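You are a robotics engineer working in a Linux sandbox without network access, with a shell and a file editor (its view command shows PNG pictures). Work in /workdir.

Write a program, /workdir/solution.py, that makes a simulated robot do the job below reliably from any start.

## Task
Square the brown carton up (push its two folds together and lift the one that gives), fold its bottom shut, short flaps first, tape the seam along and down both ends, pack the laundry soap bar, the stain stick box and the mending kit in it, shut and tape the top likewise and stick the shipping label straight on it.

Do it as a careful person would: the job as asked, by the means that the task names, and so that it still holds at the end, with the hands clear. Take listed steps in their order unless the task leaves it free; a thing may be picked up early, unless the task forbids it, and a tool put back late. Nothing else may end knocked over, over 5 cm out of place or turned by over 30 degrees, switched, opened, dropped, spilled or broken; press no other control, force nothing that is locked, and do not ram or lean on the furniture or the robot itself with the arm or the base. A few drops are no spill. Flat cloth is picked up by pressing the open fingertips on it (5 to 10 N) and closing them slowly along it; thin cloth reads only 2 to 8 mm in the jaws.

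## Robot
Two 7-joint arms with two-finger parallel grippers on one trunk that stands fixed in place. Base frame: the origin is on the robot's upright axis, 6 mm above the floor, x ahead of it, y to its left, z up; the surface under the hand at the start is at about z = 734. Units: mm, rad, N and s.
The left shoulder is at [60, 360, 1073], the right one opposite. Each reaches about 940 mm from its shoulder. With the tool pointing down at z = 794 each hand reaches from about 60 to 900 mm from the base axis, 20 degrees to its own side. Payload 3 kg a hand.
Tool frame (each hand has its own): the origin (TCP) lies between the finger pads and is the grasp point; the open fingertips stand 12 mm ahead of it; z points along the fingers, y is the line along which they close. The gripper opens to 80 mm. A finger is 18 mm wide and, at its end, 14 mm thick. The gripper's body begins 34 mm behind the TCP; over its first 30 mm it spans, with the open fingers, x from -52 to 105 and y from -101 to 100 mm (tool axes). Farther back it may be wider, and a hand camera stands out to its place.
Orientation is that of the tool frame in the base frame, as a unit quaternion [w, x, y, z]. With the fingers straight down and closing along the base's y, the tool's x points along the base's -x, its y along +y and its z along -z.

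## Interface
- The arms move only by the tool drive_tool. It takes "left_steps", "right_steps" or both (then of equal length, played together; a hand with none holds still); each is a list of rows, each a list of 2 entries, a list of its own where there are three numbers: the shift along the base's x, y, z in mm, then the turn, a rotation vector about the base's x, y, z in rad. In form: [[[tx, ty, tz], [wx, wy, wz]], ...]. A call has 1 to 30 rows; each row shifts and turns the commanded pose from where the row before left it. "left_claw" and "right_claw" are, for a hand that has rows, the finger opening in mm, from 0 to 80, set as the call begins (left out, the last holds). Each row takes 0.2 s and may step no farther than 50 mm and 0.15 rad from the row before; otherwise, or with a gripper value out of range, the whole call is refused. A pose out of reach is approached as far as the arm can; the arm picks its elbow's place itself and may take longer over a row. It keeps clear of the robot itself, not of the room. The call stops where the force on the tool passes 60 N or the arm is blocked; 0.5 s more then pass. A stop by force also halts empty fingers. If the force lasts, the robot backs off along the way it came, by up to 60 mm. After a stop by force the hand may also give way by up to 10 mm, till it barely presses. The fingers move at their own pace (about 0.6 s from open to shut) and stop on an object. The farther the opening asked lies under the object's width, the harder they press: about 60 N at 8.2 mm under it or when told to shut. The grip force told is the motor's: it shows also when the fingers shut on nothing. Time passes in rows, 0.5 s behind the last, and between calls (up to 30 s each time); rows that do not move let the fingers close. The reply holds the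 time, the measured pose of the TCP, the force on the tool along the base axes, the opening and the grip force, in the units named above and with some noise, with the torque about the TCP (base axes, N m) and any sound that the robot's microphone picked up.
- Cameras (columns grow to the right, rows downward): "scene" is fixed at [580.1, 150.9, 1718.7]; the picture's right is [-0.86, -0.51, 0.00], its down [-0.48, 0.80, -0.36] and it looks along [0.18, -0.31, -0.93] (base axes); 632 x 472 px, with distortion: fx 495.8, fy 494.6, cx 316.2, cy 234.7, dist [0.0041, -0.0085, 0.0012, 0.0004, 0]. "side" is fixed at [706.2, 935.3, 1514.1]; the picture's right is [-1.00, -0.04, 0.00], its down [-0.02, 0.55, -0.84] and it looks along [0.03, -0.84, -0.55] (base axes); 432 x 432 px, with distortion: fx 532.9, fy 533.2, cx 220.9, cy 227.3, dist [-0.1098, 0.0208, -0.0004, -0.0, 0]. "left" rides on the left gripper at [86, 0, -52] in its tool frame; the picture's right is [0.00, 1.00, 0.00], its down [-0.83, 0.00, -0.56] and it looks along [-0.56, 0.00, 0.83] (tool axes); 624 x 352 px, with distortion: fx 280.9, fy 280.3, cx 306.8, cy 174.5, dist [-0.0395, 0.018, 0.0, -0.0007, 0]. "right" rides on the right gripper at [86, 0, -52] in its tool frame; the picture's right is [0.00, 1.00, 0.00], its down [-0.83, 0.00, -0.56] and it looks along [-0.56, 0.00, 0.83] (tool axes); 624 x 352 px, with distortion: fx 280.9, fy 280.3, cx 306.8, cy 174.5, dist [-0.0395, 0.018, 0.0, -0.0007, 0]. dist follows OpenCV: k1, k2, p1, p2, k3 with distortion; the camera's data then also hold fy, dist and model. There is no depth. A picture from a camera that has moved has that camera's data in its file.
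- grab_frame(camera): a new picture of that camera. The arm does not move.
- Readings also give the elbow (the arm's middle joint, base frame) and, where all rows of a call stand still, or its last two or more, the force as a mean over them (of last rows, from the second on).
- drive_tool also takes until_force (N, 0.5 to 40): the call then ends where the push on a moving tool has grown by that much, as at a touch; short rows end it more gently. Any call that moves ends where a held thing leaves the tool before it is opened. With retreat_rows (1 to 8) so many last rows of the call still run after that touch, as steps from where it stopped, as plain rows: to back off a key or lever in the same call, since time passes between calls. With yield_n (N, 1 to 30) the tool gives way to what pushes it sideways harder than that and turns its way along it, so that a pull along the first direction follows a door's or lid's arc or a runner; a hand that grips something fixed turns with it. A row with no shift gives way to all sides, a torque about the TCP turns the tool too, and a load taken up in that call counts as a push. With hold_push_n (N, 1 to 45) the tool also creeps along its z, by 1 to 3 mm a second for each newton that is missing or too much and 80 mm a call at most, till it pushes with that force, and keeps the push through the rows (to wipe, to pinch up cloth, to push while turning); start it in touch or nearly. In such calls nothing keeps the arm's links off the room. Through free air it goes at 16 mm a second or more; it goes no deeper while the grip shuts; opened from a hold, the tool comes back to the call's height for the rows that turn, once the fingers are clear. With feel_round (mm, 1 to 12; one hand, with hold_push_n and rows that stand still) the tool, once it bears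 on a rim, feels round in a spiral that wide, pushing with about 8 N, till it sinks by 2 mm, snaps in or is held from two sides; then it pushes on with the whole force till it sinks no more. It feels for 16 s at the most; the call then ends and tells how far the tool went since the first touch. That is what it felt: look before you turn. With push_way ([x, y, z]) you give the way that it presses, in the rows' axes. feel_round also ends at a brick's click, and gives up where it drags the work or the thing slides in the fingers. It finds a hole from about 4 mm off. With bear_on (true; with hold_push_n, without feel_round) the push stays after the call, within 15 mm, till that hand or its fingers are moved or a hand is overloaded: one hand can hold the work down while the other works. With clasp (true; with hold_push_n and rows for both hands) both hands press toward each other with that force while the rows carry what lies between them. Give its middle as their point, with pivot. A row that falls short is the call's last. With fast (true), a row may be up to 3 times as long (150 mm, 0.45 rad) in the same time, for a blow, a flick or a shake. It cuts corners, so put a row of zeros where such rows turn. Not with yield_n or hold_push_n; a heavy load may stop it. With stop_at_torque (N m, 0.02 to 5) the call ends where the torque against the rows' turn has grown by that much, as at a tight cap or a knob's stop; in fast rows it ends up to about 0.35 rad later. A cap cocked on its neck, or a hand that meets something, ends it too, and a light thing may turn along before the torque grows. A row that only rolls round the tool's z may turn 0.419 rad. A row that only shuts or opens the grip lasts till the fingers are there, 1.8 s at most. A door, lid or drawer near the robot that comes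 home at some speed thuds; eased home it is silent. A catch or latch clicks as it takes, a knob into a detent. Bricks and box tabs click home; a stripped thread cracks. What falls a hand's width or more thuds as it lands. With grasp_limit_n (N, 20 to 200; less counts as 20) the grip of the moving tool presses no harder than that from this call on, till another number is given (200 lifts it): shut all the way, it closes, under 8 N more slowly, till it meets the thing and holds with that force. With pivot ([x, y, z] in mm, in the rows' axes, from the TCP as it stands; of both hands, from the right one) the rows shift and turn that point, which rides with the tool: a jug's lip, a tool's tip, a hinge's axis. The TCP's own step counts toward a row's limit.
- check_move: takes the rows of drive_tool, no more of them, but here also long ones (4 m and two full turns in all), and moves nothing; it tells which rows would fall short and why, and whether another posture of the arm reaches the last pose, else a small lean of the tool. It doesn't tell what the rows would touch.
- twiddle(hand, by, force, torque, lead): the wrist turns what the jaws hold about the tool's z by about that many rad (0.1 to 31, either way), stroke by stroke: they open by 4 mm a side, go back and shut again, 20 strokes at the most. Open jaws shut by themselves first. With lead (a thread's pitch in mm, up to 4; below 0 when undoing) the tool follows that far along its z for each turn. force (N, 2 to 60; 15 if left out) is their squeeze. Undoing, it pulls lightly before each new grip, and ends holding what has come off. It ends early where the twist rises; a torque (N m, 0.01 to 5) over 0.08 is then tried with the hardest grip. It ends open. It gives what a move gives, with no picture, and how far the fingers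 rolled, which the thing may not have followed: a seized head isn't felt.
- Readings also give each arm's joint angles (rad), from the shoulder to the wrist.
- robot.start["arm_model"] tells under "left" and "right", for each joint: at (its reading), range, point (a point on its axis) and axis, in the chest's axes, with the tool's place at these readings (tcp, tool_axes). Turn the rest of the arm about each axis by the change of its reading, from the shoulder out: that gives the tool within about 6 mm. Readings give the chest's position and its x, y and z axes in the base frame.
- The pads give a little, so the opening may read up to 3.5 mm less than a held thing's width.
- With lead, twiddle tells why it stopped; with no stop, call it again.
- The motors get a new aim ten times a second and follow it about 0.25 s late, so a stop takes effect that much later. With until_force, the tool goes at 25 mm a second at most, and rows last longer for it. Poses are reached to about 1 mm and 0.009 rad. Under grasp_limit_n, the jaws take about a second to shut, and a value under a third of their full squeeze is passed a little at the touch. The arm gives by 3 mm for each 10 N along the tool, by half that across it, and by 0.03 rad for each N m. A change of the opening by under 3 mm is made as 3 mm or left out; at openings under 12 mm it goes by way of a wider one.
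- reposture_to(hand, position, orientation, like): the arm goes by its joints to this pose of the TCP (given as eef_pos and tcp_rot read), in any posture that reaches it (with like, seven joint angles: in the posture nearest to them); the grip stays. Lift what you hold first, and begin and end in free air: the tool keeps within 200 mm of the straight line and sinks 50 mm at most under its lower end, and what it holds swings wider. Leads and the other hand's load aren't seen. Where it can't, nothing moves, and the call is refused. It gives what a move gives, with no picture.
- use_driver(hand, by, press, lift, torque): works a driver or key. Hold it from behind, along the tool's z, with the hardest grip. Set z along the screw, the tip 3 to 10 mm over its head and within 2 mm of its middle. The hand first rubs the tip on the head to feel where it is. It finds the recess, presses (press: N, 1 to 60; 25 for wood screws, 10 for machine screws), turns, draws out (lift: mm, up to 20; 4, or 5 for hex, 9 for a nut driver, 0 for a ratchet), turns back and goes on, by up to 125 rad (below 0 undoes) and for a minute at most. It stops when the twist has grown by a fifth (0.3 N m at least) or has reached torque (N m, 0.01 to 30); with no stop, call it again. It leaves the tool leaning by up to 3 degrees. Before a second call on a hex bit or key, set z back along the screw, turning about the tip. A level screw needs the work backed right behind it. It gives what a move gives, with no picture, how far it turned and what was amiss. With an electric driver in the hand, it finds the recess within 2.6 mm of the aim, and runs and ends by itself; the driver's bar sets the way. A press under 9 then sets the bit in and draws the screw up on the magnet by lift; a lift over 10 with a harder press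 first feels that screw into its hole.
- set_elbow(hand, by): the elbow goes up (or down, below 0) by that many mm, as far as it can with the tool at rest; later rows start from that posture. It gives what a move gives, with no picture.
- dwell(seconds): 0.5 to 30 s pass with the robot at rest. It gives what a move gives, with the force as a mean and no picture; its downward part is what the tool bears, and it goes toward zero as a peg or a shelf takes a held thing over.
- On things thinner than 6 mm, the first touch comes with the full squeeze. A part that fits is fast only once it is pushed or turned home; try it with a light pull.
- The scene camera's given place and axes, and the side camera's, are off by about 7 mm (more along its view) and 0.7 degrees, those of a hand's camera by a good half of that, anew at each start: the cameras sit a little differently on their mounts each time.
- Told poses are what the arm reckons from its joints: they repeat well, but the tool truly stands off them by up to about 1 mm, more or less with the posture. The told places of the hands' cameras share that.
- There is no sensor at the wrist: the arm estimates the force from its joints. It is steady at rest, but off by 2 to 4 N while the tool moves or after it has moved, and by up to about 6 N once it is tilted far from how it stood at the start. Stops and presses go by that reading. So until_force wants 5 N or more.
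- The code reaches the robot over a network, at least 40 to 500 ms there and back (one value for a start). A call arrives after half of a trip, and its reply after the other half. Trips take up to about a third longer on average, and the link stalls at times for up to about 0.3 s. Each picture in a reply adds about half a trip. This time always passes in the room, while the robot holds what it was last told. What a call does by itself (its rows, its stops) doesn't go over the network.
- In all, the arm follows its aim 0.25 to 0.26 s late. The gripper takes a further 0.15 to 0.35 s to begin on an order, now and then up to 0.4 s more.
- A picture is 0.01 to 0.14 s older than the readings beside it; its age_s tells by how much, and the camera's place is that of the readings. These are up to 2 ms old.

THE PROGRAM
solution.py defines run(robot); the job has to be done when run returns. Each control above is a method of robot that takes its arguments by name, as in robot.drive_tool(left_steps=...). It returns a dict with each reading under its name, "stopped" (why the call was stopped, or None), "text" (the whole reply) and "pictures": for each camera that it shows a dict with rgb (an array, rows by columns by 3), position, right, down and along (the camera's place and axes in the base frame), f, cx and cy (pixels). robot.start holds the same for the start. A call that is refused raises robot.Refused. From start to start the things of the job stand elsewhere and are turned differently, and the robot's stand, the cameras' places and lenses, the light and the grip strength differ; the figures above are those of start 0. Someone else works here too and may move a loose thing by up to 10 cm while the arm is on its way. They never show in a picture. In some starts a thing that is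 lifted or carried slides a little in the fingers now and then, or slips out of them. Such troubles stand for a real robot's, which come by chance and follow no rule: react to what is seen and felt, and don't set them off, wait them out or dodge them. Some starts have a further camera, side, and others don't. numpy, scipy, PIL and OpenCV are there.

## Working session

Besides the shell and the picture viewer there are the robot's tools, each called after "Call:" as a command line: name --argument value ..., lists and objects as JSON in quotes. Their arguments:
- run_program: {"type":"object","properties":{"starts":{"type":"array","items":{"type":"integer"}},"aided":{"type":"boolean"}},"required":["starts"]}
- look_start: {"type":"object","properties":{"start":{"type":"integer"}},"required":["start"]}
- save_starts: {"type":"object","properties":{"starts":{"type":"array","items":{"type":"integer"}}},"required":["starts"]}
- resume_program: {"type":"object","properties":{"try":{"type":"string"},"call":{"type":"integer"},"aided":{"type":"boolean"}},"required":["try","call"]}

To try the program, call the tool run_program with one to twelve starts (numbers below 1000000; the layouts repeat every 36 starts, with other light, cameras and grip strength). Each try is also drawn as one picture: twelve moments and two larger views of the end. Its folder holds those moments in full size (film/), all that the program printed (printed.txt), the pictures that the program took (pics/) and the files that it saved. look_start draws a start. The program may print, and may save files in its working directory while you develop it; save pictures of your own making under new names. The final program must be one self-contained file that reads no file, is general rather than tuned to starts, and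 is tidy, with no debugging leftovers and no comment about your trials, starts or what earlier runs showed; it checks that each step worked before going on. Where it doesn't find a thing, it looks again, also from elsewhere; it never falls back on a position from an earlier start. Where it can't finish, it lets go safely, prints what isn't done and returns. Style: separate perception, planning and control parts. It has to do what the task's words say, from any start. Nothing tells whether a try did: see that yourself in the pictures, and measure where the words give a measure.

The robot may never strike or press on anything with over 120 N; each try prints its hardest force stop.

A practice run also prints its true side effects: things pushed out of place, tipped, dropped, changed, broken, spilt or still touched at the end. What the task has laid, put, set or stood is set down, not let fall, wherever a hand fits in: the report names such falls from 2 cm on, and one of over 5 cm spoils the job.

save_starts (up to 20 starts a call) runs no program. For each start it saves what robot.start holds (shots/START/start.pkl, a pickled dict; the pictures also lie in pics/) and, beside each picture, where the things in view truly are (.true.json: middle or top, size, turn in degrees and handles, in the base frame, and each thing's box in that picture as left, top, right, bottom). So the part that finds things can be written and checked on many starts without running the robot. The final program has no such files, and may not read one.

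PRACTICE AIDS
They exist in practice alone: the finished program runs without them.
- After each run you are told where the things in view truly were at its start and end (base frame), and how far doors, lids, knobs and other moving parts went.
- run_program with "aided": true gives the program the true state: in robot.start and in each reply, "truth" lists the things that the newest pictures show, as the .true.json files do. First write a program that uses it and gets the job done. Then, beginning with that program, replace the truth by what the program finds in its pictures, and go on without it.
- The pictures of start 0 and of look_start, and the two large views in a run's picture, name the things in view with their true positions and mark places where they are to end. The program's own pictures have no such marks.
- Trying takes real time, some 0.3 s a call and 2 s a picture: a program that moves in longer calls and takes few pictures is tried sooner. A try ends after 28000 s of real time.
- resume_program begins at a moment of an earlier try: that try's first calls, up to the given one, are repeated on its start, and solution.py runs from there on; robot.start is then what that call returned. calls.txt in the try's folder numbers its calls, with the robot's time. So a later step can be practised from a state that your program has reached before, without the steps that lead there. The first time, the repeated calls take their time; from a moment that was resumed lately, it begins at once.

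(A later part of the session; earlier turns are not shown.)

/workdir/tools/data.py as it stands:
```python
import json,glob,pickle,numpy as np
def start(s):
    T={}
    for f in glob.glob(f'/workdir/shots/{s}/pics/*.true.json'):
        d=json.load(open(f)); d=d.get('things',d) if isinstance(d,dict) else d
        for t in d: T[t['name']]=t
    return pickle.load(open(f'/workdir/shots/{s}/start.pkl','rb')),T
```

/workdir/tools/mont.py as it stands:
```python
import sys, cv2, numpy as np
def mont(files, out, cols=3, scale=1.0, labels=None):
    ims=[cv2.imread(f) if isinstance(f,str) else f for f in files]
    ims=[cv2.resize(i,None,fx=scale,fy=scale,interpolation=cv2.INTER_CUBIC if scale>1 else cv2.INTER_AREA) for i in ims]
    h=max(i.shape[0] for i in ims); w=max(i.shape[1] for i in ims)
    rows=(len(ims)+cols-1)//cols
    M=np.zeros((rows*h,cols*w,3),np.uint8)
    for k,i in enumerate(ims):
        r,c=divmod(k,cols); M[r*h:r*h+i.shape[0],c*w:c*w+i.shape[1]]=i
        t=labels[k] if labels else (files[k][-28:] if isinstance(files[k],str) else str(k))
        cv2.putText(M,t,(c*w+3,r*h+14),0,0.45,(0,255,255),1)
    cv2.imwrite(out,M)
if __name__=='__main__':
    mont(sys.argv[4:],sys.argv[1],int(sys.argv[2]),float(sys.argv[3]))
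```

```bash
cd /workdir && cat src/10_vision.py; cat dev/hooks.py; cat dev/trace.txt
```

```text
# ----------------------------------------------------------------------------
# Perception: pictures, colours, and models fitted to outlines
# ----------------------------------------------------------------------------

TABLE_CHROMA = vec(-.11, -.25)
HUES = {"table": (68, 146, .09), "brown": (8, 42, .30), "yellow": (42, 64, .33),
        "teal": (152, 197, .25), "blue": (198, 245, .28), "purple": (255, 330, .15)}
EVIDENCE = {
    "card": (-.6, {"table": -1, "yellow": .3, "brown": 1}),
    "blue": (-1, {"blue": 1}),
    "roll": (-.3, {"table": -1, "brown": 1, "blue": .3}),
    "label": (-1, {"white": 1}),
    "feeder": (.3, {"table": -1, "brown": -1, "yellow": -1, "dark": 1}),
    SOAP: (-.4, {"table": -1, "pale": .5, "brown": -.05, "purple": -1, "teal": -1, "yellow": 1}),
    STICK: (-.2, {"table": -1, "pale": .5, "brown": -1, "yellow": -1, "purple": -1, "teal": 1}),
    KIT: (-.2, {"table": -1, "pale": .5, "brown": -1, "yellow": -1, "teal": -1, "purple": 1}),
}

Part = namedtuple("Part", "stuff corners")
Fit = namedtuple("Fit", "values support count")


class View:
    """A picture of a hand camera; mount is that camera's shared error estimate."""

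    def __init__(self, picture, mount, gap, chroma=None):
        self.raw = picture["rgb"].astype(np.float32) / 255
        self.told = Pose(picture["position"], np.c_[picture["right"], picture["down"], picture["along"]])
        self.focal = vec(picture["f"], picture.get("fy", picture["f"]))
        self.centre = vec(picture["cx"], picture["cy"])
        self.dist = vec(*picture.get("dist", [0] * 5))
        self.mount = mount
        self.chroma = self._table_chroma(chroma)
        red, blue = np.exp(TABLE_CHROMA - self.chroma)
        self.rgb = cv2.GaussianBlur(self.raw * np.float32([red, 1, blue]), (0, 0), .8)
        self.seen = self._beside_fingers(gap)
        self.colours = self._classify()
        self._evidence = {}

    def _table_chroma(self, earlier):
        small = cv2.resize(self.raw, None, fx=.25, fy=.25, interpolation=cv2.INTER_AREA).reshape(-1, 3) + .02
        chroma = np.log(small[:, [0, 2]] / small[:, 1:2])
        green = (chroma.sum(1) < -.15) & (chroma[:, 0] < .03) & (small[:, 1] > .2) & (small[:, 1] < .98)
        if green.mean() > .08:
            return np.median(chroma[green], 0)
        return TABLE_CHROMA if earlier is None else earlier

    def _beside_fingers(self, gap):
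        seen = np.ones(self.raw.shape[:2], np.uint8)
        for side in (1, -1):
            finger = np.r_[block((-15, 15), (-7, 21), [18]), block((-16, 16), (-6, 36), [-40])] + Y * gap / 2
            outline = self._to_pixels(CAMERA.local(finger * (1, side, 1)))
            cv2.fillConvexPoly(seen, cv2.convexHull(outline.astype(np.int32)), 0)
        return seen > 0

    def _classify(self):
        hue, saturation, value = cv2.split(cv2.cvtColor(self.rgb, cv2.COLOR_RGB2HSV))
        found = {name: (hue >= low) & (hue < high) & (saturation > least) & (value > .07)
                 for name, (low, high, least) in HUES.items()}
        level = np.median(value[found["table"]]) if found["table"].any() else .6
        found["lit table"] = found["table"] & (value > .55 * level)
        found["dark"] = ~found["table"] & (value < .35 * level)
        found["pale"] = (saturation < .33) & (value > np.where(found["table"], 1.35, .9) * level)
        white = (saturation < .22) & (value > np.where(found["table"], 1.3, .95) * level)
        found["white"] = cv2.morphologyEx(white.astype(np.uint8), cv2.MORPH_CLOSE, np.ones((3, 3))) > 0
        return {name: mask & self.seen for name, mask in found.items()}

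    def evidence(self, stuff):
        """For each pixel, from -1 to 1, how much it looks like that stuff."""
        if stuff not in self._evidence:
            other, weights = EVIDENCE[stuff]
            image = np.float32(other) * self.seen
            for colour, weight in weights.items():
                image[self.colours[colour]] = weight
            self._evidence[stuff] = image
        return self._evidence[stuff]

    @property
    def camera(self):
        return self.told @ Pose(self.mount[:3], turn(self.mount[3:]))

    def _to_pixels(self, points):
        x, y = np.clip(points[:, :2] / np.maximum(points[:, 2:], 1), -3, 3).T
        k1, k2, p1, p2, k3 = self.dist
        r = np.minimum(x * x + y * y, 2.2)
        gain = 1 + r * (k1 + r * (k2 + r * k3))
        bent = np.c_[x * gain + 2 * p1 * x * y + p2 * (r + 2 * x * x), y * gain + 2 * p2 * x * y + p1 * (r + 2 * y * y)]
        return bent * self.focal + self.centre

    def project(self, points):
        points = np.asarray(points, float)
        return self._to_pixels(self.camera.local(points.reshape(-1, 3))).reshape(*points.shape[:-1], 2)

    def on_level(self, pixel, z):
        """The point at height z that shows at that pixel."""
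        matrix = np.r_[np.c_[np.diag(self.focal), self.centre], [Z]]
        x, y = cv2.undistortPoints(np.float64([[pixel]]), matrix, self.dist).ravel()
        origin, ray = self.camera.p, self.camera.R @ (x, y, 1)
        return origin + ray * (z - origin[2]) / min(ray[2], -1e-3)

    def at(self, image, points):
        return sample(image, self.project(points))

    def blobs(self, colour, z, most=3):
        """Where the largest patches of a colour lie, if they are at height z."""
        mask = cv2.morphologyEx(self.colours[colour].astype(np.uint8), cv2.MORPH_OPEN, np.ones((3, 3)))
        _, _, stats, middles = cv2.connectedComponentsWithStats(cv2.dilate(mask, np.ones((5, 5))))
        order = 1 + np.argsort(-stats[1:, cv2.CC_STAT_AREA])[:most]
        return [self.on_level(middles[k], z) for k in order if stats[k, cv2.CC_STAT_AREA] > 90]


def sample(image, pixels):
    spots = np.float32(pixels).reshape(-1, pixels.shape[-2], 2)
    found = cv2.remap(np.float32(image), spots, None, cv2.INTER_LINEAR)
    return found.reshape(pixels.shape[:-1] + image.shape[2:])


def coverage(parts, views):
    """The evidence inside the parts' silhouettes, summed over the views."""
    total = 0.
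    for view, stuff in itertools.product(views, {part.stuff for part in parts}):
        image = view.evidence(stuff)
        outlines = [view.project(part.corners) for part in parts if part.stuff == stuff]
        low = np.clip(np.vstack(outlines).min(0), 0, image.shape[::-1]).astype(int)
        high = np.clip(np.vstack(outlines).max(0) + 1, 0, image.shape[::-1]).astype(int)
        window = image[low[1]:high[1], low[0]:high[0]]
        if window.size:
            mask = np.zeros(window.shape, np.uint8)
            for outline in outlines:
                cv2.fillConvexPoly(mask, cv2.convexHull(np.int32(8 * (outline - low))), 1, shift=3)
            total += cv2.mean(window, mask)[0] * cv2.countNonZero(mask)
    return total


def search(model, guesses, steps, views):
    """The model's values that cover the most evidence, climbing from the best guesses."""
    def score(values):
        return coverage(model(values), views)

    def climb(values):
        best = score(values)
        for scale in (1, .5, .25):
            moves = [sign * scale * move for move in np.diag(steps) if move.any() for sign in (1, -1)]
            for _ in range(20):
                scores = [score(values + move) for move in moves]
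                if max(scores) <= best:
                    break
                values, best = values + moves[int(np.argmax(scores))], max(scores)
        return values

    return max(map(climb, sorted(np.array(guesses, float), key=score, reverse=True)[:4]), key=score)


def silhouette(parts, view):
    """Points along the outline: their weights on the corners, pixels, outward normals and stuffs."""
    pixels = [view.project(part.corners) for part in parts]
    hulls = [cv2.convexHull(np.float32(p), returnPoints=False).ravel() for p in pixels]
    corners = np.vstack([part.corners for part in parts])
    pick = np.split(np.eye(len(corners)), np.cumsum([len(p) for p in pixels])[:-1])
    weights, ways, stuffs = [], [], []
    covered = {part.stuff: np.zeros(view.seen.shape, np.uint8) for part in parts}
    for part, spots, hull, rows in zip(parts, pixels, hulls, pick):
        first = len(weights)
        for a, b in zip(hull, np.roll(hull, -1)):
            count = int(np.clip(np.linalg.norm(spots[b] - spots[a]) / 5, 1, 60))
            for t in (np.arange(count) + .5) / count:
                weights.append((1 - t) * rows[a] + t * rows[b])
                ways.append(unit(part.corners[b] - part.corners[a]))
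                stuffs.append(part.stuff)
        outline = view.project(np.array(weights[first:]) @ corners)
        cv2.fillPoly(covered[part.stuff], [np.int32(8 * outline)], 1, shift=3)
    weights, stuffs = np.array(weights), np.array(stuffs)
    spots = view.project(weights @ corners)
    normals = (view.project(weights @ corners + ways) - spots) @ [[0, -1], [1, 0]]
    normals /= np.linalg.norm(normals, axis=1, keepdims=True) + 1e-9
    keep = sample(view.seen, spots[:, None] + vec(-4, 4)[:, None] * normals[:, None]).min(1) > .99
    for stuff, mask in covered.items():
        keep &= (stuffs != stuff) | (sample(mask, spots + 2.5 * normals) < .01)
    return weights[keep], spots[keep], normals[keep], stuffs[keep]


def find_edges(view, spots, normals, stuffs, reach):
    """Where the stuff ends along each normal, and whether it does so within reach pixels."""
    offsets = np.arange(-reach - 3.5, reach + 4)
    lines = spots[:, None] + offsets[:, None] * normals[:, None]
    profiles = np.zeros(lines.shape[:2])
    for stuff in set(stuffs):
        profiles[stuffs == stuff] = sample(view.evidence(stuff), lines[stuffs == stuff])
    drops = np.lib.stride_tricks.sliding_window_view(profiles, 8, 1) @ vec(1, 1, 1, 1, -1, -1, -1, -1) / 4
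    places = np.arange(-reach, reach + 1)
    best = np.argmax(drops - .2 * np.abs(places) / reach, 1)
    rough = spots + places[best, None] * normals
    colours = sample(view.raw, rough[:, None] + np.linspace(-2.5, 2.5, 21)[:, None] * normals[:, None])
    change = colours[:, :1] - colours[:, -1:]
    inside = np.sum((colours - colours[:, -1:]) * change, 2) / (np.sum(change ** 2, 2) + 1e-6)
    fine = 5.25 * (np.clip(inside, 0, 1).mean(1) - .5)
    return rough + fine[:, None] * normals, drops[np.arange(len(best)), best] > .7


def fit(model, values, spreads, views, reaches=(9, 5, 3)):
    """Fits the model's outline to the edges seen; spreads say how well the values are known."""
    prior = values = np.array(values, float)
    for reach in reaches:
        sightings, total = [], 0
        for view in views:
            weights, spots, normals, stuffs = silhouette(model(values), view)
            total += len(spots)
            if len(spots):
                edges, found = find_edges(view, spots, normals, stuffs, reach)
                sightings.append((view, weights[found], edges[found], normals[found]))

        def misfit(scaled):
            corners = np.vstack([part.corners for part in model(prior + scaled * spreads)])
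            gaps = [np.sum((view.project(w @ corners) - e) * n, 1) for view, w, e, n in sightings]
            return np.concatenate([scaled] + [np.sign(gap) * np.sqrt(np.log1p(gap ** 2)) for gap in gaps])

        solved = least_squares(misfit, (values - prior) / spreads, max_nfev=25)
        values = prior + solved.x * spreads
    close = int(np.sum(np.abs(solved.fun[len(values):]) < 1.2))
    return Fit(values, close / max(total, 1), close)


def placed(parts, values, table):
    pose = flat(values[0], values[1], table, values[2])
    return [Part(part.stuff, pose(part.corners)) for part in parts]


def good_parts(name):
    length, width, height = GOODS[name]
    return [Part(name, block((-length / 2, length / 2), (-width / 2, width / 2), (0, height)))]


def flat_carton_parts():
    def panel(half, left, right):
        return Part("card", np.array([(x, y, z + dz) for x in (-half, half) for y, z in (left, right) for dz in (-2, 2)]))

    return [panel(HALF_TUBE, (118, 2), (-118, 2)), panel(HALF_TUBE - 4, (-122, 2), (-288, 8)),
            panel(HALF_TUBE - 4, (118, 6), (-48, 12)), panel(HALF_TUBE, (-52, 12), (-288, 12)),
            panel(50.5, (LEFT_FOLD, 6), (-50, 12)), panel(50.5, (-50, 12), (RIGHT_FOLD, 12))]


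def tube_parts(angle):
    """The opened carton lying on a long wall, its end walls raised to that angle."""
    top = vec(0, -170 * np.cos(angle), 8 + 170 * np.sin(angle))
    long_walls = block((-HALF_TUBE, HALF_TUBE), (-120, 120), [0])
    end_walls = block((4 - HALF_TUBE, HALF_TUBE - 4), (-HALF_LONG, HALF_LONG), [2])
    return [Part("card", np.r_[long_walls, long_walls + top, end_walls, end_walls + top - 4 * Z])]


def standing_parts(height, skew, long_flaps=(), short_flaps=()):
    """The standing carton up to the height of its shut top, and its raised flaps (angles inward)."""
    shapes = [block((-HALF_LONG, HALF_LONG), (-HALF_WIDE, HALF_WIDE), (0, height - 4))]
    for side, angle in zip((1, -1), long_flaps):
        shapes.append(Pose((0, side * 87, height - 2), turn(X * side * angle))(block((-119, 119), (-2, 2), (0, FLAP))))
    for side, angle in zip((1, -1), short_flaps):
        shapes.append(Pose((side * 122, 0, height - 6), turn(-Y * side * angle))(block((-2, 2), (-83, 83), (0, FLAP))))
    return [Part("card", corners + skew * corners[:, 1:2] * X) for corners in shapes]


GUN_PARTS = [Part("blue", block((-153, -22), (-28, -8), (13, 45))), Part("blue", drum(*GUN_HUB[:2], 37, [GUN_HUB[2]])),
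             Part("roll", drum(*GUN_HUB[:2], 53.5, (5, 53)))]
LABEL_PART = Part("label", block((-LABEL_LONG / 2, LABEL_LONG / 2), (-LABEL_WIDE / 2, LABEL_WIDE / 2), [0]))
FEEDER_PARTS = [Part("label", LABEL_PART.corners + Z * FEEDER_HEIGHT),
                Part("feeder", block((-33, 85), (-60, 60), (0, FEEDER_HEIGHT)))]


def locate(parts, guesses, views, table, step=8., least=.45):
    """The pose on the table at which the parts match the views, or None."""
    def model(values):
        return placed(parts, values, table)

    if not len(guesses):
        return None
    size = np.ptp(np.vstack([part.corners for part in parts]), axis=0).max()
    rough = search(model, guesses, (step, step, 2 * step / size), views)
    found = fit(model, rough, vec(15, 15, .2), views)
    if found.support < least or found.count < 14 or coverage(model(found.values), views) <= 0:
        return None
    return flat(found.values[0], found.values[1], table, found.values[2])


def guesses_at(points, anchor, yaws):
    """Poses at which a thing's point anchor lies at one of the points."""
    return [(*(point - turn(Z * yaw) @ anchor)[:2], yaw) for point in points for yaw in rad(yaws)]


def find_flat_carton(views, table):
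    middles = [point for view in views for point in view.blobs("brown", table + 10, 2)]
    guesses = guesses_at(middles, Y * (LEFT_FOLD + RIGHT_FOLD) / 2, np.arange(-45, 46, 15))
    return locate(flat_carton_parts(), guesses, views, table, 20.)


def find_good(name, views, table):
    colour = {SOAP: "yellow", STICK: "teal", KIT: "purple"}[name]
    middles = [point for view in views for point in view.blobs(colour, table + 20)]
    return locate(good_parts(name), guesses_at(middles, 0 * X, np.arange(0, 180, 20)), views, table)


def find_gun(views, table):
    hubs = [point for view in views for point in view.blobs("blue", table + GUN_HUB[2])]
    return locate(GUN_PARTS, guesses_at(hubs, GUN_HUB, np.arange(-90, 91, 6)), views, table, least=.35)


def find_label(views, table):
    middles = [point for view in views for colour, height in (("white", FEEDER_HEIGHT), ("dark", 45))
               for point in view.blobs(colour, table + height, 5)]
    return locate(FEEDER_PARTS, guesses_at(middles, 0 * X, np.arange(-60, 61, 15)), views, table)


def ground_map(views, colour, points):
    """The share of the views seeing each point that show the colour there."""
    seeing = sum(view.at(view.seen, points) for view in views)
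    return sum(view.at(view.colours[colour], points) for view in views) / np.maximum(seeing, 1)


def ground_grid(table):
    return np.stack(np.meshgrid(np.arange(250, 1300, 4.), np.arange(-900, 700, 4.), [table]), -1)[:, :, 0]


def find_table_top(views, table):
    """The convex outline of the table's top as far as it is seen, or None."""
    grid = ground_grid(table)
    top = cv2.morphologyEx(np.uint8(ground_map(views, "lit table", grid) > .3), cv2.MORPH_OPEN, np.ones((9, 9)))
    _, patches, stats, _ = cv2.connectedComponentsWithStats(top)
    large = (stats[:, cv2.CC_STAT_AREA] > 2500)[patches] & (top > 0)
    return cv2.convexHull(np.float32(grid[large][:, :2])) if large.any() else None


def find_board(views, table):
    """The middle of the foot of the instruction board, x toward its back, or None."""
    grid = ground_grid(table)[::2]
    top = ground_map(views, "table", grid)
    white = ground_map(views, "white", grid) + ground_map(views, "pale", grid) > .5

    def run(mask, first, last):
        return np.all([np.roll(mask, -k, 1) for k in range(first, last)], 0)

    def members(angle):
        depth = points[:, :2] @ (np.cos(angle), np.sin(angle))
        near = np.abs(depth[:, None] - depth) < 7
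        return near[np.argmax(near.sum(1))]

    points = grid[run(top > .3, -8, -3) & run(~white, -1, 0) & run(white, 0, 2) & run(top < .2, 2, 30)]
    if len(points) < 15:
        return None
    line = points[max(map(members, rad(np.arange(-40, 41))), key=np.sum)]
    slope = np.polyfit(line[:, 1], line[:, 0], 1)[0]
    return flat(*line.mean(0), -np.arctan(slope))


PARTS = {CARTON: flat_carton_parts(), GUN: GUN_PARTS, LABEL: FEEDER_PARTS, **{name: good_parts(name) for name in GOODS}}


def find(name, views, table):
    if name in GOODS:
        return find_good(name, views, table)
    return {CARTON: find_flat_carton, GUN: find_gun, LABEL: find_label, BOARD: find_board}[name](views, table)


def in_sight(name, pose, views):
    corners = pose(np.vstack([part.corners for part in PARTS[name]]))
    return any(view.at(view.seen, corners).mean() > .6 for view in views)


def track(name, pose, views):
    """The thing's exact pose if it still lies about where it was, else None."""
    found = fit(lambda values: placed(PARTS[name], values, pose.p[2]), (*pose.p[:2], pose.yaw), vec(3, 3, .05), views)
    return flat(*found.values[:2], pose.p[2], found.values[2]) if found.support > .6 and found.count > 20 else None


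def calibrate(views, mounts, carton, table, height_doubt):
    """Fits the cameras' mounts, in place, so that all views agree on the flat carton; gives its pose."""
    def model(values):
        for mount, error in zip(mounts, values[4:].reshape(-1, 6)):
            mount[:] = error
        return placed(PARTS[CARTON], values, values[3])

    spreads = np.r_[15, 15, .1, height_doubt, np.tile((3, 3, 4, .006, .006, .006), len(mounts))]
    values = fit(model, np.r_[carton.p[:2], carton.yaw, table, np.zeros(6 * len(mounts))], spreads, views, (16, 9, 5, 3)).values
    model(values)
    return flat(values[0], values[1], values[3], values[2])


def fit_tube(views, pose):
    """The opened carton's pose and the angle of its end walls in degrees, or None."""
    def model(values):
        return placed(tube_parts(values[3]), values, pose.p[2])

    guesses = [(*pose(0, y, 0)[:2], pose.yaw, angle) for y in (-40, 0, 40) for angle in rad(np.arange(10, 131, 10))]
    found = fit(model, search(model, guesses, (10, 10, .05, .08), views), vec(15, 15, .1, .2), views)
    if found.support < .5:
        return None
    return flat(*found.values[:2], pose.p[2], found.values[2]), np.degrees(found.values[3])


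Standing = namedtuple("Standing", "pose skew long_flaps")


def fit_standing(views, pose, height, long_flaps, short_flaps):
    """The standing carton's pose, how far it is out of square and its long flaps' angles; or None."""
    def model(values):
        return placed(standing_parts(height, values[3], values[4:6], values[6:]), values, pose.p[2])

    flaps = rad([*long_flaps, *short_flaps])
    guess = np.r_[pose.p[:2], wrap(pose.yaw - rad(50), np.pi) + rad(50), 0, flaps]
    rough = search(model, [guess], np.r_[10, 10, .06, 0, .15 * (flaps > 0)], views)
    found = fit(model, rough, np.r_[15, 15, .1, .05, np.full(len(flaps), .1)], views)
    if found.support < .5:
        return None
    return Standing(flat(*found.values[:2], pose.p[2], found.values[2]), np.degrees(found.values[3]), np.degrees(found.values[4:6]))


def short_flap_angle(views, pose, height, side):
    """The angle in degrees at which a folded short flap's free edge stands out against the carton's dark inside."""
    def contrast(angle, view, brightness):
        flap = pose @ Pose((side * 122, 0, height - 6), turn(-Y * side * rad(angle)))
        edge, inner = (view.project(flap(np.linspace((0, -75, radius), (0, 75, radius), 31))) for radius in (FLAP, FLAP - 10))
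        normal = unit((edge[-1] - edge[0]) @ [[0, -1], [1, 0]])
        normal *= 2.5 * np.sign(normal @ (inner[15] - edge[15]))
        return np.mean(sample(brightness, edge + normal) - sample(brightness, edge - normal))

    images = [np.log(view.rgb[..., 0] + .05) for view in views]
    return max(range(30, 126), key=lambda angle: sum(contrast(angle, *pair) for pair in zip(views, images)))


def new_in_carton(before, after, carton, name):
    """Whether the later view into the carton shows a new patch about as large as that good."""
    grid = carton(np.stack(np.meshgrid(np.arange(-114, 115, 2.), np.arange(-80, 81, 2.), [45]), -1)[:, :, 0])
    change = np.log(after.at(after.rgb, grid) + .04) - np.log(before.at(before.rgb, grid) + .04)
    brighter = cv2.blur(change - np.median(change, (0, 1)), (5, 5)).max(-1) > .25
    areas = cv2.connectedComponentsWithStats(cv2.morphologyEx(np.uint8(brighter), cv2.MORPH_OPEN, np.ones((7, 7))))[2][1:, cv2.CC_STAT_AREA]
    return 4 * areas.max(initial=0) / np.prod(GOODS[name][:2])


# ======== DEV ONLY ========
import builtins, pickle, sys, time, traceback, base64, zlib
np.set_printoptions(precision=2, suppress=True, linewidth=170)
_L=open('log.txt','w')
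def print(*a,**k): builtins.print(*a,file=_L,flush=True)
def fm(v,n=0): return ','.join(f'{x:.{n}f}' for x in v)
def ps(p): return 'None' if p is None else f'{p.p[0]:.1f},{p.p[1]:.1f},{np.degrees(p.yaw):.1f}'
def _where():
    f=sys._getframe(2); names=[]
    while f and f.f_code.co_name!='run':
        if f.f_code.co_name not in ('move','go','shift','<lambda>','<listcomp>','call','wrapped'): names.append(f.f_code.co_name)
        f=f.f_back
    return '<'.join(names[:2])
def _truth(T):
    o=[]; a={}
    for t in T:
        n=t['name']
        if 'now' in t and n.startswith('brown'): a[''.join(w[0] for w in n.split()[2:4])]=t['now']
        elif not n.startswith('brown carton '): o.append(f"{n.split()[:2][-1][:5]}:{fm(t['centre'])}/{t['yaw']:.0f}"+(f"/t{t['tilt']:.0f}" if t.get('tilt',0)>2 else ''))
    return ' '.join(o)+' '+' '.join(f'{k}={a[k]:.0f}' for k in sorted(a,key=lambda k:k[1:]+k[0]) if abs(a[k])>1.5)
class Spy:
    def __init__(s,robot,n): s.r=robot; s.n=n; s.start=robot.start; s.Refused=robot.Refused; s.job=None; s.t=0
    def __getattr__(s,name):
        def call(**k):
            w=_where()
            try: rep=getattr(s.r,name)(**k)
            except s.Refused as e: s.n+=1; print(f'[{s.n}] {w} {name} REFUSED',str(e)[:200]); raise
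            s.n+=1
            if name=='grab_frame':
                p=rep['pictures'][k['camera']]; T=rep.get('truth') or []; T=T.get('things',T) if isinstance(T,dict) else T
                cv2.imwrite(f'v{s.n:03d}.png',p['rgb'][:,:,::-1]); h=k['camera']
                pickle.dump(dict({a:b for a,b in p.items() if a!='rgb'},truth=T,hand=h,where=w,gap=s.job.arms.gap(h) if h in HANDS else 0,state=_state(s.job)),open(f'v{s.n:03d}.pkl','wb'))
                print(f'[{s.n}] {w} PIC {h}',_truth(T)); return rep
            hs=[h for h in HANDS if h+'_steps' in k or k.get('hand')==h] or HANDS; s.t=rep['time']
            extra=[l for l in rep['text'].split('\n') if l and not l.startswith(('left_','right_','time','chest','stops so','hardest')) and 'joints allow' not in l]
            print(f"[{s.n}] {rep['time']:.0f}s {w}",name[:6] if name!='drive_tool' else '',*[f"|{h[0]} {fm(rep[h+'_eef_pos'])} F{fm(rep[h+'_force'])} g{rep[h+'_finger_gap']:.1f}"+(f"/{rep[h+'_grasp_force']:.1f}" if rep[h+'_grasp_force']>.4 else '')+(' q'+fm(rep[h+'_joint angles'],1) if 'travel' in w or extra else '') for h in hs],*[e[:150] for e in extra])
            return rep
        return call
def _state(job):
    P=lambda p: None if p is None else (p.p.tolist(),p.R.tolist())
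    sc=job.scene
    return dict(table=float(sc.table),top=None if sc.top is None else sc.top.tolist(),poses={n:P(p) for n,p in sc.poses.items()},shape=[[list(map(float,v)) for v in b] for b in sc.shapes[CARTON]],
                mounts={h:m.tolist() for h,m in job.eyes.mounts.items()},chroma={h:np.array(m).tolist() for h,m in job.eyes.chroma.items()},aim={h:P(p) for h,p in job.arms.aim.items()},home=P(job.gun_home),packer=job.packer)
def _restore(job,d):
    P=lambda p: None if p is None else Pose(p[0],np.array(p[1]))
    sc=job.scene; sc.table=d['table']; sc.top=np.float32(d['top']); sc.poses={n:P(p) for n,p in d['poses'].items()}; sc.shapes[CARTON]=[tuple(map(np.array,b)) for b in d['shape']]
    for h in HANDS: job.eyes.mounts[h][:]=d['mounts'][h]; job.eyes.chroma[h]=np.array(d['chroma'][h]); job.arms.aim[h]=P(d['aim'][h])
    job.gun_home=P(d['home']); job.packer=d['packer']
def _show(x):
    if isinstance(x,Pose): return ps(x)
    if isinstance(x,Plan): return _show(x.option)
    if isinstance(x,(tuple,list)): return '('+' '.join(map(_show,x[:6]))+')'
    if isinstance(x,float): return f'{x:.2f}'
    return str(x)
def _trace(owner,name):
    f=owner[name] if isinstance(owner,dict) else getattr(owner,name)
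    def wrapped(*a,**k):
        t=time.process_time(); r=f(*a,**k); t=time.process_time()-t
        print('    ',name,*[x for x in a if isinstance(x,str)],'->',_show(r),f'{t:.0f}s' if t>2 else ''); return r
    owner.__setitem__(name,wrapped) if isinstance(owner,dict) else setattr(owner,name,wrapped)
for _n in TRACE:
    if _n in globals(): _trace(globals(),_n)
    else:
        for _c in (Planner,Job,Eyes):
            if hasattr(_c,_n): _trace(_c,_n)
def run(robot):
    spy=Spy(robot,RESUME['call'] if RESUME else 0)
    if RESUME: spy.start=dict(RESUME['start'],**robot.start)
    job=spy.job=Job(spy); steps=job.steps(); first=0; t0=time.time(); msg='ALL DONE'
    if RESUME: _restore(job,RESUME); first=RESUME['step']
    try:
        for k in range(first,min(len(steps),LAST+1)+1):
            pickle.dump(dict(_state(job),call=spy.n,step=k,start={'arm_model':spy.start['arm_model']}),open(f'state{k}.pkl','wb'))
            if k>=len(steps) or k>LAST: break
            print(f'=== STEP {k} {steps[k][0]} call {spy.n} real {time.time()-t0:.0f}s cpu {time.process_time():.0f}s'); steps[k][1]()
        if LAST>=len(steps)-1: job.withdraw()
    except Exception as e:
        msg=f'FAILED step {k} call {spy.n}: {type(e).__name__} {str(e)[:150]}'; print(msg); print(''.join(traceback.format_exc().splitlines(True)[-12:]))
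        print('AIM',{h:(job.arms.aim[h].p,job.arms.joints(h)) for h in HANDS})
    builtins.print(msg,f'sim {spy.t:.0f}s real {time.time()-t0:.0f}s')
def dbg(job,cam='scene'):
    rep=job.arms.robot.grab_frame(camera=cam); T=rep.get('truth') or []; T=T.get('things',T) if isinstance(T,dict) else T
    print('      F',*[f"{h[0]} {fm(job.arms.pose(h).p-job.arms.aim[h].p,1)} F{fm(job.arms.force(h))}" for h in HANDS])
    return {t['name']:t for t in T}
find track calibrate fit_tube fit_standing making_room standing_up flipping taping_place packing_place good_grip labelling _touch_table
short_flap_angle
new_in_carton
```

```bash
cd /workdir && cat dev/x3.py; ls runs | tail -12; cat tools/pp.py | head -70; cat tools/ed.py; cat tools/rv.py
```

```text
def _x(self):
    arms=self.arms; hand='left'; sc=self.scene; robot=arms.robot
    T0={t['name']:t for t in (lambda T:T.get('things',T) if isinstance(T,dict) else T)(arms.robot.start['truth'])}
    sc.table=T0[STICK]['centre'][2]-18
    def where(name,T):
        t=T[name]; y=rad(t['yaw']); c=rad(100 if name==STICK else 190); y=wrap(y-c,np.pi)+c
        return flat(t['centre'][0],t['centre'][1],sc.table,y)
    def show(): return f'{arms.gap(hand)}'+(f'/{arms.squeeze(hand):.1f}' if arms.squeeze(hand)>.3 else '')
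    def claw(g,lim=200,dz=0):
        arms._note(robot.drive_tool(left_steps=[[[0,0,dz],[0,0,0]]],left_claw=float(g),grasp_limit_n=lim)); return show()
    print('PH long',*[claw(g) for g in (80,14,76,14,76,14,76,14,76,0,76,0,76)])
    for lim in (200,60,40,30):
        o=[]
        for k in range(6):
            claw(80); claw(0,lim,(-1)**k); o.append(claw(60))
        print('PH int',lim,*o)
    name=SOAP
    L,W,H=GOODS[name]; T=T0
    G=lambda dy=0,yaw=0,roll=0: where(name,T)@Pose((0,dy,H-6),turn(Z*rad(yaw))@turn(X*rad(roll))@axes(-Z,X))
    claw(80)
    arms.travel(Stroke(hand,[G()],W+20),above=100); arms.go(hand,G()+30*Z); arms.go(hand,G()+100*Z); T=dbg(self,hand); arms.go(hand,G()+50*Z)
    arms.go(hand,G(),step=8,rest=1)
    for a,asks in (((4,0,0),(W+1,)),((0,0,0),(W,)),((0,2,0),(W,)),((0,-2,0),(W,)),((0,5,0),(W,)),((0,-5,0),(W+1,)),((0,-5,1),(W,W,W)),((0,-5,2),(W,W,W)),((0,-5,4),(W,W))):
        claw(80); arms.go(hand,G(*a),rest=2); o=[]
        for ask in asks: o+=[claw(W+10),claw(ask)]; arms.wait(.5); o.append(show())
        print('PH',a,*o)
    claw(80,200)
    raise Failure('x')
Job.steps=lambda self:[('x',lambda:_x(self))]
042_start2
042_start74
043_start2
044_start110
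044_start146
044_start2
045_start146
045_start218
045_start74
046_start146
046_start74
047_start74
import sys,time; sys.path[:0]=['/workdir/tools']
from data import *
for f in ('00_head','10_vision','20_poses','25_plan'): exec(open(f'/workdir/src/{f}.py').read())
np.set_printoptions(precision=2,suppress=True,linewidth=170)
import os; WHY=int(os.environ.get('WHY',0)); exec(open('/workdir/dev/why.py').read())
LAY=pickle.load(open('/workdir/dev/layouts.pkl','rb'))
def setup(s):
    st,T=start(s); l=LAY[s]; sc=Scene(); sc.table=l['table']; sc.top=l['top']
    sc.poses={CARTON:flat(*l['carton']),GUN:flat(*l['gun']),LABEL:flat(*l['label']),BOARD:flat(*l['board']),**{n:flat(*v) for n,v in l['goods'].items()}}
    for n in (CARTON,LABEL): sc.poses[n]=flat(*sc.poses[n].p,wrap(sc.poses[n].yaw,np.pi))
    return sc,Planner(st,sc)
def rate(P,plan,obs):
    if plan is None: return 'NONE'
    sl=[];ro=[]
    for s in plan.strokes:
        p,R=stacked([s.poses]); ro.append(P._hand_room(s,p,R,obs).min())
        if s.hand: q,m=P.arms[s.hand].follow(p,R); sl.append(m[0]); ro.append(P._room(P.arms[s.hand].wrist_balls(q),56,obs).min())
    return '' if min(sl)>.24 and min(ro)>9 else f'[{min(sl):.2f} {min(ro):.0f}]'.replace('0.','.')
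ps=lambda p:f'{p.p[0]:.0f},{p.p[1]:.0f},{np.degrees(p.yaw):.0f}'
def test(s):
    sc,P=setup(s); o=[f'{s:2d}']; t0=time.time(); ob=lambda *a: sc.obstacles(CARTON,*a)
    try:
        wo,q=P.making_room(); o+=['sq',str(q.option[0][:2]),str(q.option[1:]),*[w[:4].upper() for w in wo],rate(P,q,ob(*wo))]
        for n in wo:
            if n==GUN: sc.poses[n]=next(sc.poses[n]+(-Y*d) for d in range(20,150,10) if P.room_left_by(n,sc.poses[n]+(-Y*d),q.strokes)>15)
            else: d=P.dragging_aside(n,q.strokes).strokes[0].poses; sc.poses[n]=sc.poses[n]+(d[-1].p-d[0].p)
        c=sc.poses[CARTON]; sc.set_carton(c@Pose(q.option[0]-Y*(q.option[2]-10)),P.TUBE)
        q=P.standing_up(); o+=['up',rate(P,q,ob())]; sc.set_carton(q.option[0]@flat(0,0,0,np.pi/2),P.STANDING)
        q=P.taping_place(OPEN_HEIGHT); o+=['T',rate(P,q,ob())]; T=q.option; o+=[ps(T)]
        q=P.turning(T,OPEN_HEIGHT); o+=['t',rate(P,q,ob())]; sc.set_carton(T,P.STANDING)
        q=P.gun_grip(); o+=['g',rate(P,q,sc.obstacles(GUN)),f'{np.degrees(np.arcsin(q.option.R[0,2])):.0f}']
        q=P.flipping(0); o+=['f',rate(P,q,ob())]; sc.set_carton(q.option[0],P.STANDING[::-1])
        q=P.flipping(1,q.option[1]); o+=[rate(P,q,ob())]; sc.set_carton(q.option[0],P.STANDING)
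        q=P.packing_place(); o+=['P',rate(P,q,ob())]; T,h=q.option; o+=[h[0].upper()]
        q=P.turning(T,SHUT_HEIGHT); o+=['t',rate(P,q,ob())]; sc.set_carton(T,P.STANDING)
        left=list(GOODS)
        while left:
            c=[n for n in left if n!=KIT or len(left)==1]
            n=next((n for n in c if P.good_grip(h,n)),None)
            if n: o+=[n[:1]+rate(P,P.good_grip(h,n),sc.obstacles(n))]
            else:
                n=c[0]; q=P.dragging_free(h,n); o+=[n[:1]+'DRAG'+rate(P,q,sc.obstacles(n))]
            left.remove(n); del sc.poses[n]
        q=P.taping_place(SHUT_HEIGHT); o+=['T',rate(P,q,ob())]; T=q.option
        q=P.turning(T,SHUT_HEIGHT); o+=['t',rate(P,q,ob())]; sc.set_carton(T,P.STANDING)
        q=P.labelling(); o+=['L',rate(P,q,ob(LABEL))]; o+=[q.option[0][0],str(q.option[1])]
    except (AttributeError,Failure) as e: o+=['!!',str(e)[:30]]
    return ' '.join(x for x in o if x)+f' {time.time()-t0:.0f}s'
if __name__=='__main__':
    from multiprocessing import Pool
    with Pool(1 if WHY else 2) as p:
        for l in p.imap(test,[int(a) for a in sys.argv[1:]] or range(36)): print(l,flush=True)
def sub(f,*pairs):
    p='/workdir/'+f; s=open(p).read()
    for a,b in zip(pairs[::2],pairs[1::2]):
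        assert s.count(a)==1,(f,s.count(a),a[:70]); s=s.replace(a,b)
    open(p,'w').write(s)
def cut(f,a,b,new):
    p='/workdir/'+f; s=open(p).read(); assert s.count(a)==1,(f,s.count(a),a)
    i=s.index(a); j=len(s) if b is None else s.index(b,i+len(a)); open(p,'w').write(s[:i]+new+s[j:])
"""load views of a run"""
import sys,pickle,glob; sys.path[:0]=['/workdir/tools']
from mont import mont
for f in ('00_head','10_vision','20_poses'): exec(open(f'/workdir/src/{f}.py').read())
np.set_printoptions(precision=1,suppress=True,linewidth=170)
def rd(r): return sorted(glob.glob(f'/workdir/runs/{r}')+glob.glob(f'/workdir/runs/{r}*'))[0]
def view(r,n):
    d=pickle.load(open(f'{rd(r)}/v{n:03d}.pkl','rb')); d['rgb']=cv2.imread(f'{rd(r)}/v{n:03d}.png')[:,:,::-1]
    st=d['state']; h=d['hand']
    v=View(d,np.array(st['mounts'].get(h,np.zeros(6))),d['gap'],np.array(st['chroma'][h]) if h in st['chroma'] else None)
    v.st=st; v.T={t['name']:t for t in d['truth']}; v.poses={n:Pose(p[0],np.array(p[1])) for n,p in st['poses'].items()}; v.hand=h; v.where=d['where']; return v
def img(v): return np.uint8(np.clip(v.raw*255,0,255))[:,:,::-1].copy()
def draw(v,models,im=None):
    if im is None: im=img(v)
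    for parts in models:
        w,s,n,st=silhouette(parts,v)
        for p in s: cv2.circle(im,tuple(np.int32(p*8)),6,(0,0,255),-1,cv2.LINE_AA,3)
    return im
def at(parts,P): return [Part(p.stuff,P(p.corners)) for p in parts]
```

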